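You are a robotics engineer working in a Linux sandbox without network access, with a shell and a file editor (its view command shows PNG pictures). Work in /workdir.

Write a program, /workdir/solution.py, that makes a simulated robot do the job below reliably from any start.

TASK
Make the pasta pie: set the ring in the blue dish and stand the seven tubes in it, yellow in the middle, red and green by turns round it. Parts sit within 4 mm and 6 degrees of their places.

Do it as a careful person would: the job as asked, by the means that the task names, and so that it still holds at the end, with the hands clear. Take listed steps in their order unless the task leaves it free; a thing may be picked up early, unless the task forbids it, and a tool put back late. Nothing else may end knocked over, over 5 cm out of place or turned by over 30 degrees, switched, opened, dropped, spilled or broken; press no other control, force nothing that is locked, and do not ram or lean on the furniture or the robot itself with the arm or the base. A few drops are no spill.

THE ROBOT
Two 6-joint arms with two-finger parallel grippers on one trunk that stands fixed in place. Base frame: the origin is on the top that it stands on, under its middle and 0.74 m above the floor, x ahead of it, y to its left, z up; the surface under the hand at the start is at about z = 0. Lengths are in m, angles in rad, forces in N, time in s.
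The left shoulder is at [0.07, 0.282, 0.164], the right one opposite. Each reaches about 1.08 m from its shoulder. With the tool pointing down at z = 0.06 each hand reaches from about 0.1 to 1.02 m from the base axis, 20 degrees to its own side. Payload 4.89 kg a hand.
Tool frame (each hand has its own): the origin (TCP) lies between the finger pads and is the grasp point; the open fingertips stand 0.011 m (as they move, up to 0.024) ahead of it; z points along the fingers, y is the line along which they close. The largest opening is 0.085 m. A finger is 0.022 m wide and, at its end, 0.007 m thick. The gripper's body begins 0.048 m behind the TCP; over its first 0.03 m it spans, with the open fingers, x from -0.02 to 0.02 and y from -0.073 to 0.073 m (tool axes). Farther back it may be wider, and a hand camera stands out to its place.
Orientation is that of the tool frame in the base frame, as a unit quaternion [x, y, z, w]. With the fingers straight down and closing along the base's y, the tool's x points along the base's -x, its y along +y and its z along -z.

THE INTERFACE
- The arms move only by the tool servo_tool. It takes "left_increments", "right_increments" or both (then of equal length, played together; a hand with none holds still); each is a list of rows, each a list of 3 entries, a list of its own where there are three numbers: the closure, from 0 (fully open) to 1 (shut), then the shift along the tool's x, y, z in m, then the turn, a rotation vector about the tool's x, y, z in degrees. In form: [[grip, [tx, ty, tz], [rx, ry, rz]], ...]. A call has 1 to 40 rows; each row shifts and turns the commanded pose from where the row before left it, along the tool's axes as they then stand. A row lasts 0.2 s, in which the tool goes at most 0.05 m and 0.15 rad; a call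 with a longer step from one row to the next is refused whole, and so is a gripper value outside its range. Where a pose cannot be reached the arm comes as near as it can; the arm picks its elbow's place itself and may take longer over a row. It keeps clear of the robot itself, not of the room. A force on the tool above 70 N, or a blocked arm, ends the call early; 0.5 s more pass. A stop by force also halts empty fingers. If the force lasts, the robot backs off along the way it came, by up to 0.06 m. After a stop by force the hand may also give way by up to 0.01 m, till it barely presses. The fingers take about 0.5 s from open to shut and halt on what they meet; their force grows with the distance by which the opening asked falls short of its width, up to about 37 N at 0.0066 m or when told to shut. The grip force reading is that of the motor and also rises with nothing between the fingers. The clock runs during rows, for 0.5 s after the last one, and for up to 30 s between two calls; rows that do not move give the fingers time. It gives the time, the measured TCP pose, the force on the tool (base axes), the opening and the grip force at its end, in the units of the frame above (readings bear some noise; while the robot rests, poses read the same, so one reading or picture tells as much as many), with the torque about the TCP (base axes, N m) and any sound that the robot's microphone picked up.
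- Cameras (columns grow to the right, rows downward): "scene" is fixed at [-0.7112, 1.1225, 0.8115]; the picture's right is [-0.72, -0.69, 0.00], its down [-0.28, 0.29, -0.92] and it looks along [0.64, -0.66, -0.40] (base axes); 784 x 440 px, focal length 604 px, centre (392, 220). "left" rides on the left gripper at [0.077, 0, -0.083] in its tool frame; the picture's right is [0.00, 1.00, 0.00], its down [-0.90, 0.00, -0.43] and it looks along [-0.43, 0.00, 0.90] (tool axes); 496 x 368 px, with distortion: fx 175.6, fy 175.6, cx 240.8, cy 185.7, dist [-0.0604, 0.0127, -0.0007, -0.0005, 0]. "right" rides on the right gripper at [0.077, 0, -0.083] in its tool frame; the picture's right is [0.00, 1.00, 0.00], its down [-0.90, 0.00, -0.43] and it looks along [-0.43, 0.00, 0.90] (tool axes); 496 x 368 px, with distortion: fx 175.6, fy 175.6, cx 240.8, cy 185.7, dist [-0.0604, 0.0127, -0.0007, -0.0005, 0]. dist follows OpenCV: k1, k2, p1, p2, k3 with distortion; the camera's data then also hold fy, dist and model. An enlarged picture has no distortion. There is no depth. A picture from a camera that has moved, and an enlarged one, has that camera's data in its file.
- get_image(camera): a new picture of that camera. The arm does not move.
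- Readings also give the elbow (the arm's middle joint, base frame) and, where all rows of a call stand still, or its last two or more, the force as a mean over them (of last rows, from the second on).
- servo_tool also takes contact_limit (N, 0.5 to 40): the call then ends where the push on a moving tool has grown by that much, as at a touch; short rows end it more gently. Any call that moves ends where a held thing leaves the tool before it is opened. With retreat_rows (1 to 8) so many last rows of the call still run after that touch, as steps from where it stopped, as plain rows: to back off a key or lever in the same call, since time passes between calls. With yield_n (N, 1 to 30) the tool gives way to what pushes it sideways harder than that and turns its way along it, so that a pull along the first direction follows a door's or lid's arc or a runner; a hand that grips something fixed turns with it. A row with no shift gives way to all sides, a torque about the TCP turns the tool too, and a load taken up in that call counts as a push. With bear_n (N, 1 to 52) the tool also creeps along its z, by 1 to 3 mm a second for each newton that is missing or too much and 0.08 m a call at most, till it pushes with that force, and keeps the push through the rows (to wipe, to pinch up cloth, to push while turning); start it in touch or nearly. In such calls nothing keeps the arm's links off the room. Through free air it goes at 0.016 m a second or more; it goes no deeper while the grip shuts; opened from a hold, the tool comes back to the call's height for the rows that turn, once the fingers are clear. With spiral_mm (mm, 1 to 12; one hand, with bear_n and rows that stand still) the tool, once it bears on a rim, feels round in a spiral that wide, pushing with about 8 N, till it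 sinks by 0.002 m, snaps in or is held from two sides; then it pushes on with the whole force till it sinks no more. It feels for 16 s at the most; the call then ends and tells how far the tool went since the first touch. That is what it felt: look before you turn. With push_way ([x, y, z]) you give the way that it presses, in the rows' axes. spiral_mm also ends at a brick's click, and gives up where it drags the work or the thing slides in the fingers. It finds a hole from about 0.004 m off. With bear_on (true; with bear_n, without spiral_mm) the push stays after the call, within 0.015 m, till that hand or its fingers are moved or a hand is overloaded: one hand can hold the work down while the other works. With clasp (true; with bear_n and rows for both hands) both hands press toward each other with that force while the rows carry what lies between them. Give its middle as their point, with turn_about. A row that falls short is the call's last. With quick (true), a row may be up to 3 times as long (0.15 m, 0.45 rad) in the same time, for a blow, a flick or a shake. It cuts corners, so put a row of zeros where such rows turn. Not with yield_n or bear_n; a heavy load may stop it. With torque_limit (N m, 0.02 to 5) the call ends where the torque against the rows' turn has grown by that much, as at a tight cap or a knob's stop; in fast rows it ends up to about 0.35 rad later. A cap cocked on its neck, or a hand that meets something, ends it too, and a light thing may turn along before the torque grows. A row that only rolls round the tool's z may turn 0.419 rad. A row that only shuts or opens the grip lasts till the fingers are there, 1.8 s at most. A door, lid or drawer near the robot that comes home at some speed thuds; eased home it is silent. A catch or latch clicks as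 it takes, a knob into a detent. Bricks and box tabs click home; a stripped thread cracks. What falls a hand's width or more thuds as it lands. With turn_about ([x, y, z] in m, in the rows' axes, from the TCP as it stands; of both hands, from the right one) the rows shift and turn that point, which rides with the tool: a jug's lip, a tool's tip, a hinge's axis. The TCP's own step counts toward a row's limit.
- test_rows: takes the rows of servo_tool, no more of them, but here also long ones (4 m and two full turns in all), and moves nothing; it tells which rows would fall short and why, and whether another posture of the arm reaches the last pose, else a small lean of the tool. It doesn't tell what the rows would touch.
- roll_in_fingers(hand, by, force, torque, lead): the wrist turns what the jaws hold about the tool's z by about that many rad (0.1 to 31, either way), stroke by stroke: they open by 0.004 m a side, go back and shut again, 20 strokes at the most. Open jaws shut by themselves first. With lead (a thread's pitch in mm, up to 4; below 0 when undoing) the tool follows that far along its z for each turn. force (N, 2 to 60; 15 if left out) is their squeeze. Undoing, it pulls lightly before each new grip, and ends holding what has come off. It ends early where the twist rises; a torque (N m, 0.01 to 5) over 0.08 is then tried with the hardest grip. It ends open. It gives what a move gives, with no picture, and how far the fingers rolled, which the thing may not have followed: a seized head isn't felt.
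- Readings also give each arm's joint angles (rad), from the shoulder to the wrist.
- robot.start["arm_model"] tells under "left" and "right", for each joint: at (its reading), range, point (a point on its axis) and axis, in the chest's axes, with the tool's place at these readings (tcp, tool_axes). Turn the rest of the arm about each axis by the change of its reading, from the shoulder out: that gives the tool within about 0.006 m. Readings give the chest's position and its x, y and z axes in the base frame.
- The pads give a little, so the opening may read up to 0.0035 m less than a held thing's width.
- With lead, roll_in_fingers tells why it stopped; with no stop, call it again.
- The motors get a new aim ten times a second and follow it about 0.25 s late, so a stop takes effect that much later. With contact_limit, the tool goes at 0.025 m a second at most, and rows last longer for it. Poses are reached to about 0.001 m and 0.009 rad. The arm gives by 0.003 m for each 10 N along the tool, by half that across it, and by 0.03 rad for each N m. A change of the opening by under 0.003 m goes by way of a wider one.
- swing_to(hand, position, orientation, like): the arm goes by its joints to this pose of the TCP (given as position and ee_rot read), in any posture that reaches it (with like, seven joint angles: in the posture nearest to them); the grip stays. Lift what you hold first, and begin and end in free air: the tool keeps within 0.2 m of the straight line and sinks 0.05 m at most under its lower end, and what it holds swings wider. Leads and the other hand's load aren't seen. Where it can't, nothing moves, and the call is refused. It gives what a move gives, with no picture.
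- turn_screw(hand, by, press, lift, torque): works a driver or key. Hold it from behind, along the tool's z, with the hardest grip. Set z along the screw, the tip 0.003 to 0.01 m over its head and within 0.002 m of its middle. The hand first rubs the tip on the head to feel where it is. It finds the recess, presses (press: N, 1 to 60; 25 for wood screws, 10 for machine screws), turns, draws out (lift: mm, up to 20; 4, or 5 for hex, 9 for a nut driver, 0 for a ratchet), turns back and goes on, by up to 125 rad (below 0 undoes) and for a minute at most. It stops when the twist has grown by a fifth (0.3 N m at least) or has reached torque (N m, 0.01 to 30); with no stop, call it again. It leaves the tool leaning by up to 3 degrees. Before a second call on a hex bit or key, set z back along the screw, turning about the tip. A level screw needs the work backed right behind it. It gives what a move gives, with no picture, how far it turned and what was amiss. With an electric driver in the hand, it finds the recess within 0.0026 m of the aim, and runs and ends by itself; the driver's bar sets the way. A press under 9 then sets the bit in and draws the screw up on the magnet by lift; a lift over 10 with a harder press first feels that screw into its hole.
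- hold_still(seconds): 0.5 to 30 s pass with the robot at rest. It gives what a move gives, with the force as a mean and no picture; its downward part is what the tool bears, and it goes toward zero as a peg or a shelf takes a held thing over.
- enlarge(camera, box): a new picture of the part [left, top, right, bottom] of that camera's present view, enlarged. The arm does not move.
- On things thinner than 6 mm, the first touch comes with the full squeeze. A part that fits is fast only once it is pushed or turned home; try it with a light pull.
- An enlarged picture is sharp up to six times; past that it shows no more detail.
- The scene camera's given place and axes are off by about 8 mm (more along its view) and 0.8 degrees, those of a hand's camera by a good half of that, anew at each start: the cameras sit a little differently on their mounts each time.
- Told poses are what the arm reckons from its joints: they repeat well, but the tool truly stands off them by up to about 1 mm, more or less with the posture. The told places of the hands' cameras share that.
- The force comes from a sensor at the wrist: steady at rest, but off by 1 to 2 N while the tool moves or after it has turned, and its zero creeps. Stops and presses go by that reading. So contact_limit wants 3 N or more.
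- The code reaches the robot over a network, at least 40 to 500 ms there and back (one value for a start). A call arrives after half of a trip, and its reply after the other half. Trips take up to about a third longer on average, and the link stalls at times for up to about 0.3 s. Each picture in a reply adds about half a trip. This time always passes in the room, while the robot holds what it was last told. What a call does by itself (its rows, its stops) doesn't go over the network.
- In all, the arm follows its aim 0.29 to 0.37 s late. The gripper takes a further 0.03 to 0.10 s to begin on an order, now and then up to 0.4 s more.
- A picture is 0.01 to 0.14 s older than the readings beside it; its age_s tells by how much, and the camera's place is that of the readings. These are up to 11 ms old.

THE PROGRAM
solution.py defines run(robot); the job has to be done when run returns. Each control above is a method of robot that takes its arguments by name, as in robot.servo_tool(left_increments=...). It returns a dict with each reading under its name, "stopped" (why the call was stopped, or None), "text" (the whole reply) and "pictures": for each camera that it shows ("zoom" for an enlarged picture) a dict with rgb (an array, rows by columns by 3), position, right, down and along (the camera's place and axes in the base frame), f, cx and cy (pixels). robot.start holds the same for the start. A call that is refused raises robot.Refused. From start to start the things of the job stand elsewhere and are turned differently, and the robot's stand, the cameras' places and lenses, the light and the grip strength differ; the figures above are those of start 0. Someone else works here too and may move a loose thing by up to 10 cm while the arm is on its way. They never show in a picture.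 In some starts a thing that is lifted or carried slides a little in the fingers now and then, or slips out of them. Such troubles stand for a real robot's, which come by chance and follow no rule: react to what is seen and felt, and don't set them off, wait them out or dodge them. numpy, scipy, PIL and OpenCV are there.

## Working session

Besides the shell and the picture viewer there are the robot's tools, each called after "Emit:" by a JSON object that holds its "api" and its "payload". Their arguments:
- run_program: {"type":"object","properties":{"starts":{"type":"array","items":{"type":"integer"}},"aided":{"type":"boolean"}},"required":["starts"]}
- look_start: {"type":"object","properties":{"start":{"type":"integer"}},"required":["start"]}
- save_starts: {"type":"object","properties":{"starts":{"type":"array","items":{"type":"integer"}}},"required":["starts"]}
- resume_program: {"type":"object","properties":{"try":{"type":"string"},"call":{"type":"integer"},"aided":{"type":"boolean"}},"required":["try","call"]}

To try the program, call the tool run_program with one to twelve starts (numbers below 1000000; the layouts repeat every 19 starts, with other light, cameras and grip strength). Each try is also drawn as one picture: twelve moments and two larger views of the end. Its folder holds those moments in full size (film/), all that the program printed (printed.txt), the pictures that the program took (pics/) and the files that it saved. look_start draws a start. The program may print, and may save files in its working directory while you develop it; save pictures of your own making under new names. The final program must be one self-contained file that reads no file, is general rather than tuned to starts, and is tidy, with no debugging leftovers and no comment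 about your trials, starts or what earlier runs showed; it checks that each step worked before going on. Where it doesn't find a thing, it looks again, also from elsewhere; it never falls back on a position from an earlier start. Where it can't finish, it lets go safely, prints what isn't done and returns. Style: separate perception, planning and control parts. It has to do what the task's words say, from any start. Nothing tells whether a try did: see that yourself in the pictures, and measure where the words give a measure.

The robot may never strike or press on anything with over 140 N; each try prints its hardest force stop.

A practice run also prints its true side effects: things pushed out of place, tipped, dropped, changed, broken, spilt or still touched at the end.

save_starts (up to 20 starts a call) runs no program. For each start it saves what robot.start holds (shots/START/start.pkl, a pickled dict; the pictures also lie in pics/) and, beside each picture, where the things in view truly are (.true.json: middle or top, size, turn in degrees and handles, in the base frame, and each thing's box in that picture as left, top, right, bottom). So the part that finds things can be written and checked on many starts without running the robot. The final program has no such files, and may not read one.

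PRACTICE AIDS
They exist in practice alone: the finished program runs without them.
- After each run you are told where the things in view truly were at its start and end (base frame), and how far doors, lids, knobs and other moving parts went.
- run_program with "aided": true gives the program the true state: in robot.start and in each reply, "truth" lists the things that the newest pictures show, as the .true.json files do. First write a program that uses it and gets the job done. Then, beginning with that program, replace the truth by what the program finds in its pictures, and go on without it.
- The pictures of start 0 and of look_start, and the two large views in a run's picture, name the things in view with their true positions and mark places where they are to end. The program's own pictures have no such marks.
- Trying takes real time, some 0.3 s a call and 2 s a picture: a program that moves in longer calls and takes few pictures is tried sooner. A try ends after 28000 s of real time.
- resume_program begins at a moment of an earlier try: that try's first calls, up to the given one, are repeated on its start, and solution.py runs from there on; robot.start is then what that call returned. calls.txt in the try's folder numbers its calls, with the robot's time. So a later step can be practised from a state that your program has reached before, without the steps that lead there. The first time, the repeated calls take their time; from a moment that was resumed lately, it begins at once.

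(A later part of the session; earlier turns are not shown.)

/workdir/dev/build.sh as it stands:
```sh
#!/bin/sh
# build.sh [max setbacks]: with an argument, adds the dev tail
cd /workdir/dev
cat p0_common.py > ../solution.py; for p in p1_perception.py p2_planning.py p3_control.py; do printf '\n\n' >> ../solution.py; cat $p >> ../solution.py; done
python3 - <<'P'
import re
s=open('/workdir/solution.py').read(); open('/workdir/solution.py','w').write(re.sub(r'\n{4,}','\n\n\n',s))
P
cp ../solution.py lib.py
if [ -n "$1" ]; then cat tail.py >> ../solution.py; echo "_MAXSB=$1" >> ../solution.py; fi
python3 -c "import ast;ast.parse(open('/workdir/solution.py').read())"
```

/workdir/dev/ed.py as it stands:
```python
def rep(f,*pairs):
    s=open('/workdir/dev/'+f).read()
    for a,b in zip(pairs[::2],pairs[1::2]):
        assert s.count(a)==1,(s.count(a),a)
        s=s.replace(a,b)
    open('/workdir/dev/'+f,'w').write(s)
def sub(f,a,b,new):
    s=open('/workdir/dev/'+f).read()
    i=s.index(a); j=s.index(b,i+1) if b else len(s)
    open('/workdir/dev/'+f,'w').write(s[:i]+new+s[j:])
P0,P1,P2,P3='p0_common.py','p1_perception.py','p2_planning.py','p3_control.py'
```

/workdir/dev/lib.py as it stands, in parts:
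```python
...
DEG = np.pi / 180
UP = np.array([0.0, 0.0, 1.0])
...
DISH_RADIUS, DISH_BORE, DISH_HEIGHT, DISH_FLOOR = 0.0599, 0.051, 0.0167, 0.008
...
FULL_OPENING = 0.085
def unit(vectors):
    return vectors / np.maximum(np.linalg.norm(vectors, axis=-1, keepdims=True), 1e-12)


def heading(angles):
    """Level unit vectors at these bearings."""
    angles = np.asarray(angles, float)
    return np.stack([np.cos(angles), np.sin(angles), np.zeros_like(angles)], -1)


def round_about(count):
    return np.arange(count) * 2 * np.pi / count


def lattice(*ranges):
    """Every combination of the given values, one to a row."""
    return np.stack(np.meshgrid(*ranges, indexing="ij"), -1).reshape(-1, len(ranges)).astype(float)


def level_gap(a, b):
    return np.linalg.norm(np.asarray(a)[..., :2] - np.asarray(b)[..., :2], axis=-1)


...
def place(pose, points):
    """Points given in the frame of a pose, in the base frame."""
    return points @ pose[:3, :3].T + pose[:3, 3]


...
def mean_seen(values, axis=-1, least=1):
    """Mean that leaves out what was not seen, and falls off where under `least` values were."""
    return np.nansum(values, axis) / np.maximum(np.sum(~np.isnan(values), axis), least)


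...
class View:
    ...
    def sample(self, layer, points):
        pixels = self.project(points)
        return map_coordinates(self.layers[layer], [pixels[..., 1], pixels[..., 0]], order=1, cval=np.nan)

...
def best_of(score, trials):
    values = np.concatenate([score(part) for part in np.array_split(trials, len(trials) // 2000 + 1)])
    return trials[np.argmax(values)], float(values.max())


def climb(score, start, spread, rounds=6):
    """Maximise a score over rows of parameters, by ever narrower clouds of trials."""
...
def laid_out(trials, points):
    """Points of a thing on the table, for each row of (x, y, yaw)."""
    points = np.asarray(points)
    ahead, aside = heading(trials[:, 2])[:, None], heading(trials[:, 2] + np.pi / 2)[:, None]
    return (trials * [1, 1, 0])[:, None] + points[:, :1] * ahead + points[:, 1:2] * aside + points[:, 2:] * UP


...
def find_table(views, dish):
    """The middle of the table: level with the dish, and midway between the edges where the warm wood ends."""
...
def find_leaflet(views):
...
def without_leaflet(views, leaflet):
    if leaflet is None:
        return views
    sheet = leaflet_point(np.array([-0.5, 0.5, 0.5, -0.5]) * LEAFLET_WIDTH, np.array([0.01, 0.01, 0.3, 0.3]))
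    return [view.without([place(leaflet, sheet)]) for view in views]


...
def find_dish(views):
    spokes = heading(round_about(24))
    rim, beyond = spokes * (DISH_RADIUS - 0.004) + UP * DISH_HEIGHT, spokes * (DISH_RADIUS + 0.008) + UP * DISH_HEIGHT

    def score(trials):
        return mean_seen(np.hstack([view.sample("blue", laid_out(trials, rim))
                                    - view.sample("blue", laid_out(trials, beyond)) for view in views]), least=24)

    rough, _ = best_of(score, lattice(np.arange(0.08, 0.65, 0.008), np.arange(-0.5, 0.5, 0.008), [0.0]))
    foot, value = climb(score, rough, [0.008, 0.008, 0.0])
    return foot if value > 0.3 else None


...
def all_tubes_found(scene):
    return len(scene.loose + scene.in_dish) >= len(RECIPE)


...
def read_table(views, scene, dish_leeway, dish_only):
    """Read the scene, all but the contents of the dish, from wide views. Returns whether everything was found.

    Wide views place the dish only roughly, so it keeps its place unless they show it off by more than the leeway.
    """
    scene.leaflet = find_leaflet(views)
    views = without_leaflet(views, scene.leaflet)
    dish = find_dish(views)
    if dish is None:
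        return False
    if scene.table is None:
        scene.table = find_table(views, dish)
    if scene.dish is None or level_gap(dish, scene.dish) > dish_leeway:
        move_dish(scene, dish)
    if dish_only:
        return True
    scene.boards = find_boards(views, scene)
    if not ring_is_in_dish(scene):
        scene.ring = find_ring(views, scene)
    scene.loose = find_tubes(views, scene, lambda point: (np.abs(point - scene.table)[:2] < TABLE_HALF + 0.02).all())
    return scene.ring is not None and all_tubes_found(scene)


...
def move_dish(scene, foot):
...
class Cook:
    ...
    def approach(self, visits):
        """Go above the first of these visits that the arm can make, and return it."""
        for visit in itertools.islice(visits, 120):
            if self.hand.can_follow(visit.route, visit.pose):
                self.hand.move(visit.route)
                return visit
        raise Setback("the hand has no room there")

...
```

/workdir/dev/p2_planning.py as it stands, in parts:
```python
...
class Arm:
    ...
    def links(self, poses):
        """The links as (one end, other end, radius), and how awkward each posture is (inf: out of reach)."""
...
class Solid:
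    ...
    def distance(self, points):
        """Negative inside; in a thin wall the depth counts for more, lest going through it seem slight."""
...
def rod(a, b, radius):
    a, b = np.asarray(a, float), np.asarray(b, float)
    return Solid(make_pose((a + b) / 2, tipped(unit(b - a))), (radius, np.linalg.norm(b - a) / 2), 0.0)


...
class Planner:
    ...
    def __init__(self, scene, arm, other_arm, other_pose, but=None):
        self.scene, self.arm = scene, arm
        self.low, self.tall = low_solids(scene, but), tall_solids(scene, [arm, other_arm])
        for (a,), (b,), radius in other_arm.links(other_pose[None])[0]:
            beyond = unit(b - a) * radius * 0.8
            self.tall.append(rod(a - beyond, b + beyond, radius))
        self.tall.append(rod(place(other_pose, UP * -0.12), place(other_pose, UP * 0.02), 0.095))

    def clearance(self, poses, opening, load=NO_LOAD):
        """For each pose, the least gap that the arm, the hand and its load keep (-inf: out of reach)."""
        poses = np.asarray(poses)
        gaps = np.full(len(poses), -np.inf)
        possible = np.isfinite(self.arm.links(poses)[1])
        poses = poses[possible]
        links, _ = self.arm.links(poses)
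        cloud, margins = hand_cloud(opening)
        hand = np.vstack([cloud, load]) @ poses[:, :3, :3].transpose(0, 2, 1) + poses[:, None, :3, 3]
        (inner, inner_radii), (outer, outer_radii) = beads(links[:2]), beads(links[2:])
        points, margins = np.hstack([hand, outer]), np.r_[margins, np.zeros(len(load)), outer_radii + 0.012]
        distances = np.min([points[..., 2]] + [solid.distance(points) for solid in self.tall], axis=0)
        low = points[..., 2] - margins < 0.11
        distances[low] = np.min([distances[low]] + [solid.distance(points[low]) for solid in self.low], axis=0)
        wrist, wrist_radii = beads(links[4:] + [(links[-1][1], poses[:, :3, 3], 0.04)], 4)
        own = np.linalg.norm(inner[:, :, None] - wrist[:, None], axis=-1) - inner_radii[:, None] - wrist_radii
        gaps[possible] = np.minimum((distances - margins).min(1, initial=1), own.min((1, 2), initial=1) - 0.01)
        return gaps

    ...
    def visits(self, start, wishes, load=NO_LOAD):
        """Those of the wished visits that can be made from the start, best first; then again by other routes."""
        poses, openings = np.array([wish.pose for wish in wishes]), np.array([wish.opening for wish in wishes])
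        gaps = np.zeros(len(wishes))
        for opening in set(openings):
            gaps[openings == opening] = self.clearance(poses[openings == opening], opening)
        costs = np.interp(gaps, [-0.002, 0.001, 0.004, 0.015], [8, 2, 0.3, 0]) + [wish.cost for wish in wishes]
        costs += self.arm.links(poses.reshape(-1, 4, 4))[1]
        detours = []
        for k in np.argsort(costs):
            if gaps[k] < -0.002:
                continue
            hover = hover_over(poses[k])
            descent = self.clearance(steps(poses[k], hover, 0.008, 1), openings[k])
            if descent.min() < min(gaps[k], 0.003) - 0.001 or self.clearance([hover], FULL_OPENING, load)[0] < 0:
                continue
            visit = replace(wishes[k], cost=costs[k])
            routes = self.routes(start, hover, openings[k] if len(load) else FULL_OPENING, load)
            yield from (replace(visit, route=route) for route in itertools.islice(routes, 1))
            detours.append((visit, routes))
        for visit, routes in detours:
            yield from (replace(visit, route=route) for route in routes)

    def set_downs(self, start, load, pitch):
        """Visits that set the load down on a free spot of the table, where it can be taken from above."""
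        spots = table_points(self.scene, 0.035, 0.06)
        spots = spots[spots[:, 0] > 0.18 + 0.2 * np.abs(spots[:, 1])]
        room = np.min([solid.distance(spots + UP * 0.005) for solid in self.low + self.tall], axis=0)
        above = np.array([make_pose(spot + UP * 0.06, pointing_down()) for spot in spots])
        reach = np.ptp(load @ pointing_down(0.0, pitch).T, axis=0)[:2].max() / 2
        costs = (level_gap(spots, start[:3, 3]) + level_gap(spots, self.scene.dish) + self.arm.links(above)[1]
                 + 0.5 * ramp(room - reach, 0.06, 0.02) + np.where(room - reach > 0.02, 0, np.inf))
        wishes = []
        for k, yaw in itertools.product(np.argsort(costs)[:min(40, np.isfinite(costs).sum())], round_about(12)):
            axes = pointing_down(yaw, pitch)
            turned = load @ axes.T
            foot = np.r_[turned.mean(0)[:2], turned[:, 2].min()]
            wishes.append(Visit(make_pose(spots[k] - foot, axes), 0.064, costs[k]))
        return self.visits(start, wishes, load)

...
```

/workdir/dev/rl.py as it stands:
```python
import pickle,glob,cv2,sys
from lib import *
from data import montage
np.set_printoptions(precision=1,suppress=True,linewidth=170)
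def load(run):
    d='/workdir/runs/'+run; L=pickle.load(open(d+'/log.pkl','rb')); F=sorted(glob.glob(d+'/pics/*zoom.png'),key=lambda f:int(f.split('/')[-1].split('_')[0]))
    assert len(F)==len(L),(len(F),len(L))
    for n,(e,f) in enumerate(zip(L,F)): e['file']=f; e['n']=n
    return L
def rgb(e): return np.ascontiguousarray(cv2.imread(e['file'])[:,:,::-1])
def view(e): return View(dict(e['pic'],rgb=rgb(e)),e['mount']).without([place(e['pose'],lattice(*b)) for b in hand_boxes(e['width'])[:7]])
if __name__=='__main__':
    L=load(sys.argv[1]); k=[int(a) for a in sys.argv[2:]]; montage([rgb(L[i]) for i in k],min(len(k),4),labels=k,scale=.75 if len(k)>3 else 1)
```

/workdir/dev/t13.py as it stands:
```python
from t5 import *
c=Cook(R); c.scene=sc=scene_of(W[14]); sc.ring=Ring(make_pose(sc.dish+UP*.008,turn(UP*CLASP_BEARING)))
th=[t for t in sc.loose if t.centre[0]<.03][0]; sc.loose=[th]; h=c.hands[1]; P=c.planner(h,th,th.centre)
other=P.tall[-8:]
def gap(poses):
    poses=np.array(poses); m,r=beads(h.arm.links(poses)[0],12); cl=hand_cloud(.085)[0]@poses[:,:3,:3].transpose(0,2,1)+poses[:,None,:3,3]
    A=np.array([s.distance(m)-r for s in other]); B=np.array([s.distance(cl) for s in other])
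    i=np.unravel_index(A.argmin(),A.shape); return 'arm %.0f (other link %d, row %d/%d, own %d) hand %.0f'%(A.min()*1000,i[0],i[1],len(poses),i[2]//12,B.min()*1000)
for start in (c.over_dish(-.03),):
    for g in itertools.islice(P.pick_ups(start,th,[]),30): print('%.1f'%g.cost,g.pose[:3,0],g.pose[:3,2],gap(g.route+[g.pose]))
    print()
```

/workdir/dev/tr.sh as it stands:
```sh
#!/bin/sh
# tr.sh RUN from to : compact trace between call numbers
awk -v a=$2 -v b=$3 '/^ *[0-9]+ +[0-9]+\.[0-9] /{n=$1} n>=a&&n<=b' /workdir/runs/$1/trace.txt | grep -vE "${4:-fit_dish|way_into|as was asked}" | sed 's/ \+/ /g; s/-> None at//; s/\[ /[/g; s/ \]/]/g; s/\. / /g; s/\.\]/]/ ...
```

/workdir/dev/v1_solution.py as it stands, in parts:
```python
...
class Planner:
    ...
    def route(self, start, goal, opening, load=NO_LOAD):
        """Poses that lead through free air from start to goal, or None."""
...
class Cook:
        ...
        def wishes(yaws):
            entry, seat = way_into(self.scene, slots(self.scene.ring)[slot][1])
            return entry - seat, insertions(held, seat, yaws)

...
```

View /workdir/dev/a.png

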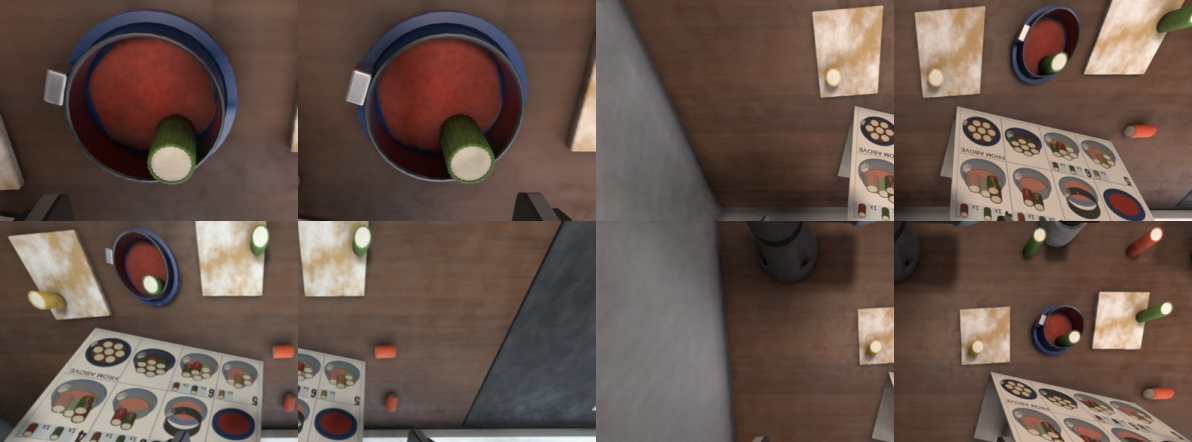

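```bash
cd /workdir/dev; export OMP_NUM_THREADS=1; cat > d2.py <<'E'
from rl import *
spokes = heading(round_about(24))
rim, beyond = spokes * (DISH_RADIUS - 0.004) + UP * DISH_HEIGHT, spokes * (DISH_RADIUS + 0.008) + UP * DISH_HEIGHT
def s0(views):
    return lambda trials: mean_seen(np.hstack([view.sample("blue", laid_out(trials, rim)) - view.sample("blue", laid_out(trials, beyond)) for view in views]), least=24)
def s1(views):
    def score(trials):
        blue=[]
        for view in views:
            ahead=unit((view.position-trials)*[1,1,0]); t=np.c_[trials[:,:2],np.arctan2(ahead[:,1],ahead[:,0])]
            blue.append(view.sample("blue", laid_out(t, near_rim)) - view.sample("blue", laid_out(t, near_out))/2- view.sample("blue", laid_out(t, near_in))/2)
        return mean_seen(np.hstack(blue),least=24)
    return score
arc=heading(np.linspace(-105,105,15)*DEG); near_rim=arc*(DISH_RADIUS-.003)+UP*DISH_HEIGHT; near_out=arc*(DISH_RADIUS+.005); near_in=arc*(DISH_BORE-.007)+UP*DISH_HEIGHT
res=[]
for run in sys.argv[1:]:
    L=load(run); dish=np.array([t for c in L for t in (c['truth'] or []) if 'dish' in t['name']][0]['centre']); dish[2]=0
    G=[list(g) for k,g in itertools.groupby(L,lambda e:e['tag']) if k=='survey']
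    for g in G[:1]+G[2::2][:5]:
        V=[view(e) for e in g]; V=without_leaflet(V,find_leaflet(V)); r=[len(g)]
        for S in (s0,s1):
            score=S(V); rough,_=best_of(score, lattice(np.arange(0.08, 0.65, 0.008), np.arange(-0.5, 0.5, 0.008), [0.0])); foot, value = climb(score, rough, [0.008, 0.008, 0.0])
            r+=[value*100,level_gap(foot,dish)*1000]
        res.append('%d: %.0f %.1f > %.0f %.1f'%tuple(r))
print(' | '.join(res))
E
(python3 d2.py 021_start90 021_start91 018_start84 > o1.txt & python3 d2.py 021_start86 021_start94 019_start82 > o2.txt; wait); cat o1.txt o2.txt
```

```text
8: 91 4.0 > 85 3.4 | 8: 41 1.2 > 48 1.5 | 8: 44 1.2 > 51 1.7 | 8: 41 0.3 > 47 2.4 | 16: 27 0.7 > 31 6.8 | 16: 27 1.4 > 31 0.7 | 8: 85 1.6 > 73 2.7 | 8: 97 4.0 > 88 2.0 | 8: 48 5.7 > 52 6.0 | 8: 49 5.4 > 51 5.6 | 8: 89 1.7 > 73 3.6 | 8: 94 3.7 > 83 4.2 | 8: 93 3.8 > 82 3.8 | 8: 49 5.9 > 54 6.0 | 8: 47 5.6 > 54 6.0 | 8: 48 5.5 > 55 5.6
8: 98 2.0 > 79 0.9 | 8: 49 1.1 > 63 0.6 | 8: 49 0.7 > 63 1.0 | 8: 49 0.7 > 64 1.1 | 8: 51 1.9 > 62 2.1 | 8: 51 1.1 > 70 0.4 | 8: 93 3.0 > 72 3.1 | 8: 98 2.0 > 89 0.4 | 8: 98 2.0 > 89 0.7 | 8: 46 1.5 > 55 1.3 | 8: 46 1.0 > 56 1.1 | 8: 46 4.3 > 58 1.7 | 8: 51 2.4 > 64 1.6 | 8: 88 2.6 > 80 2.3 | 8: 44 5.4 > 51 5.8 | 8: 45 5.8 > 52 5.5
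```

```bash
cd /workdir/dev; export OMP_NUM_THREADS=1; python3 - <<'E'
from ed import *
rep(P1,"    return foot if value > 0.3 else None","    return foot if value > 0.15 else None",
'''    if dish is None:
        return False
    if scene.table is None:
        scene.table = find_table(views, dish)
    if scene.dish is None or level_gap(dish, scene.dish) > dish_leeway:
        move_dish(scene, dish)
    if dish_only:
        return True
''','''    if dish is not None and (scene.dish is None or level_gap(dish, scene.dish) > dish_leeway):
        move_dish(scene, dish)
    if scene.dish is None:
        return False
    if scene.table is None:
        scene.table = find_table(views, scene.dish)
    if dish_only:
        return dish is not None
''',"    return scene.ring is not None and all_tubes_found(scene)","    return dish is not None and scene.ring is not None and all_tubes_found(scene)")
rep(P2,'''        detours = []
        for k in np.argsort(costs):''','''        for k in np.argsort(costs):''',
'''            visit = replace(wishes[k], cost=costs[k])
            routes = self.routes(start, hover, openings[k] if len(load) else FULL_OPENING, load)
            yield from (replace(visit, route=route) for route in itertools.islice(routes, 1))
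            detours.append((visit, routes))
        for visit, routes in detours:
            yield from (replace(visit, route=route) for route in routes)
''','''            for route in self.routes(start, hover, openings[k] if len(load) else FULL_OPENING, load):
                yield replace(wishes[k], cost=costs[k], route=route)
''','best first; then again by other routes.','best first, once for each clear route.',
'''        for (a,), (b,), radius in other_arm.links(other_pose[None])[0]:
            beyond = unit(b - a) * radius * 0.8
            self.tall.append(rod(a - beyond, b + beyond, radius))
        self.tall.append(rod(place(other_pose, UP * -0.12), place(other_pose, UP * 0.02), 0.095))
''','''        self.other_arm = [rod(place(other_pose, UP * -0.12), place(other_pose, UP * 0.02), 0.095)]
        for (a,), (b,), radius in other_arm.links(other_pose[None])[0]:
            beyond = unit(b - a) * radius * 0.8
            self.other_arm.append(rod(a - beyond, b + beyond, radius))
''','''        distances = np.min([points[..., 2]] + [solid.distance(points) for solid in self.tall], axis=0)
''','''        distances = np.min([solid.distance(points) for solid in self.other_arm], axis=0)
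        distances[:, :len(cloud)] -= 0.01  # the robot itself keeps its hands this much farther off
        distances = np.min([distances, points[..., 2]] + [solid.distance(points) for solid in self.tall], axis=0)
''',"for solid in self.low + self.tall], axis=0)","for solid in self.low + self.tall], axis=0)")
rep(P3,"itertools.islice(visits, 120)","itertools.islice(visits, 160)")
E
./build.sh; sed -i 's/P.tall\[-8:\]/P.other_arm/; s/\[\]),30)/[]),6)/' t13.py; python3 t13.py; W=200 ./tr.sh 021_start85 96 132 'fit_dish|way_into|as was asked|fit_ring|in \[|loose' | head -14;  W=200 ./tr.sh 021_start86 915 922 'fit_dish|way_into|as was asked|fit_ring|in \[|loose'; W=200 ./tr.sh 021_start90 324 330 'fit_dish|way_into|as was asked|fit_ring|in \[|loose'
```

```text
0.8 [-0.5  -0.87  0.  ] [ 0.  0. -1.] arm 33 (other link 2, row 12/16, own 6) hand 19
0.8 [-0.5  -0.87  0.  ] [ 0.  0. -1.] arm 33 (other link 2, row 16/20, own 6) hand 19
0.8 [-0.71 -0.71  0.  ] [ 0.  0. -1.] arm 33 (other link 2, row 12/16, own 6) hand 12
0.8 [-0.71 -0.71  0.  ] [ 0.  0. -1.] arm 33 (other link 2, row 16/20, own 6) hand 17
1.3 [-0.5  -0.87  0.  ] [ 0.  0. -1.] arm 33 (other link 2, row 12/16, own 6) hand 19
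1.3 [-0.5  -0.87  0.  ] [ 0.  0. -1.] arm 33 (other link 2, row 16/20, own 6) hand 19

 96 132.6 look_closely ring[183.5 171.6 3.2] b0.0 t[0 0] -> ring[185.6 169.3 0] b4.0 t[0 0] 
 98 134.6 approach  -> V([145.8 142.4 41] z[0 0 -1] x[0.6 -0.8 0] o30 c0.1 rp0) 
 99 136.3 set_opening right 0.0300 [146.1 142.3 136] w29.6 F[3.6, 0.0, -0.9] 
 100 140.1 feel_to right [145.8 142.4 66] 0.0050 6 -> -0.0006 at[146.1 142.1 65.4] w29.6 F[-0.3, -0.5, 0.0] 
 101 143.0 feel_to right [145.8 142.4 41] 0.0030 5 -> -0.0003 at[146.1 142.3 40.7] w29.6 F[0.2, 0.2, 0.2] 
 102 144.6 set_opening right 0.0000 [146.1 142.3 40.6] w3.6 F[0.3, 0.3, -0.1] 
 107 151.3 look_at_held -> None ring[0.5 -48 40.8] b-60.0 t[-0.3 0] 
 110 156.4 ! SLIP ring at [347.2 6.7 63.7]
 110 156.4 feel_to right [347.4 7.2 45.8] 0.0015 -> 0.0179 at[347.2 6.7 63.7] w2.9 F[-1.2, 1.4, 0.4] 
 113 160.2 feel_to right [348.9 7.2 45.8] 0.0015 -> 0.0175 at[347.9 7.8 63.3] w2.9 F[-0.3, 0.1, 1.2] 
 117 164.7 ! SLIP ring at [347.2 7 65.9]
 117 164.7 feel_to right [345.9 7.2 45.8] 0.0015 -> 0.0201 at[347.2 7 65.9] w0.0 F[-0.7, -0.6, 4.4] 
 120 168.5 feel_to right [348.2 8.5 45.8] 0.0015 -> 0.0200 at[348 8.4 65.8] w0.0 F[-0.1, -0.5, 1.1] 
 123 172.3 feel_to right [346.7 5.9 45.8] 0.0015 -> 0.0202 at[347 6.9 66] w0.0 F[1.3, 0.4, 1.8] 
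 915 1656.2 set_opening right 0.0500 [424.9 -123.7 134.7] w50.4 F[0.9, 0.5, -0.8] 
 916 1660.7 feel_to right [424.7 -124.3 54.8] 0.0050 6 -> -0.0002 at[424.5 -124.3 54.6] w50.4 F[-0.1, -0.6, -0.7] 
 917 1663.6 feel_to right [424.7 -124.3 29.8] 0.0030 5 -> -0.0002 at[424.5 -123.9 29.6] w50.4 F[-0.1, -0.3, 0.8] 
 918 1665.9 set_opening right 0.0220 [424.5 -123.8 29.8] w29.2 F[-0.3, -0.2, 3.9] 
 921 1674.0 approach  -> V([475.4 -202.8 39.4] z[-0.5 0.8 -0.4] x[-0.2 0.4 0.9] o64 c0.6 rp0) 
 922 1676.5 ! servo_tool {'stopped': 'stopped in row 9 (right hand): the held thing left the tool; the commanded pose is now the measured one', 'heard': 'thud'}
 922 1676.5 feel_to right [475.4 -202.8 54.4] 0.0050 6 -> 0.0485 at[475.9 -202.8 102.9] w22.3 F[0.4, -0.3, -0.1] 
 922 1676.5 SETBACK the spot is not free ['next_step', 'add_tube', 'stand_in_pie', 'set_down']
 324 494.3 feel_to left [250.4 -2.4 38.6] 0.0030 5 -> -0.0012 at[250.5 -2.5 37.4] w39.3 F[-0.4, 0.1, 0.1] 
 325 496.3 set_opening left 0.0220 [250.4 -2.5 37.5] w30.0 F[-0.1, 0.4, 0.0] 
 328 505.4 approach  -> V([578.4 345 30.6] z[0 0 -1] x[-1 0 0] o64 c1.0 rp0) 
 330 510.5 ! SLIP r[-0 at [579.7 344.6 55.4]
 330 510.5 feel_to left [578.4 345 45.6] 0.0050 6 -> 0.0098 at[579.7 344.6 55.4] w22.1 F[0.1, 0.0, 0.4] 
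 330 510.5 SETBACK the spot is not free ['next_step', 'put_aside', 'set_down']
```

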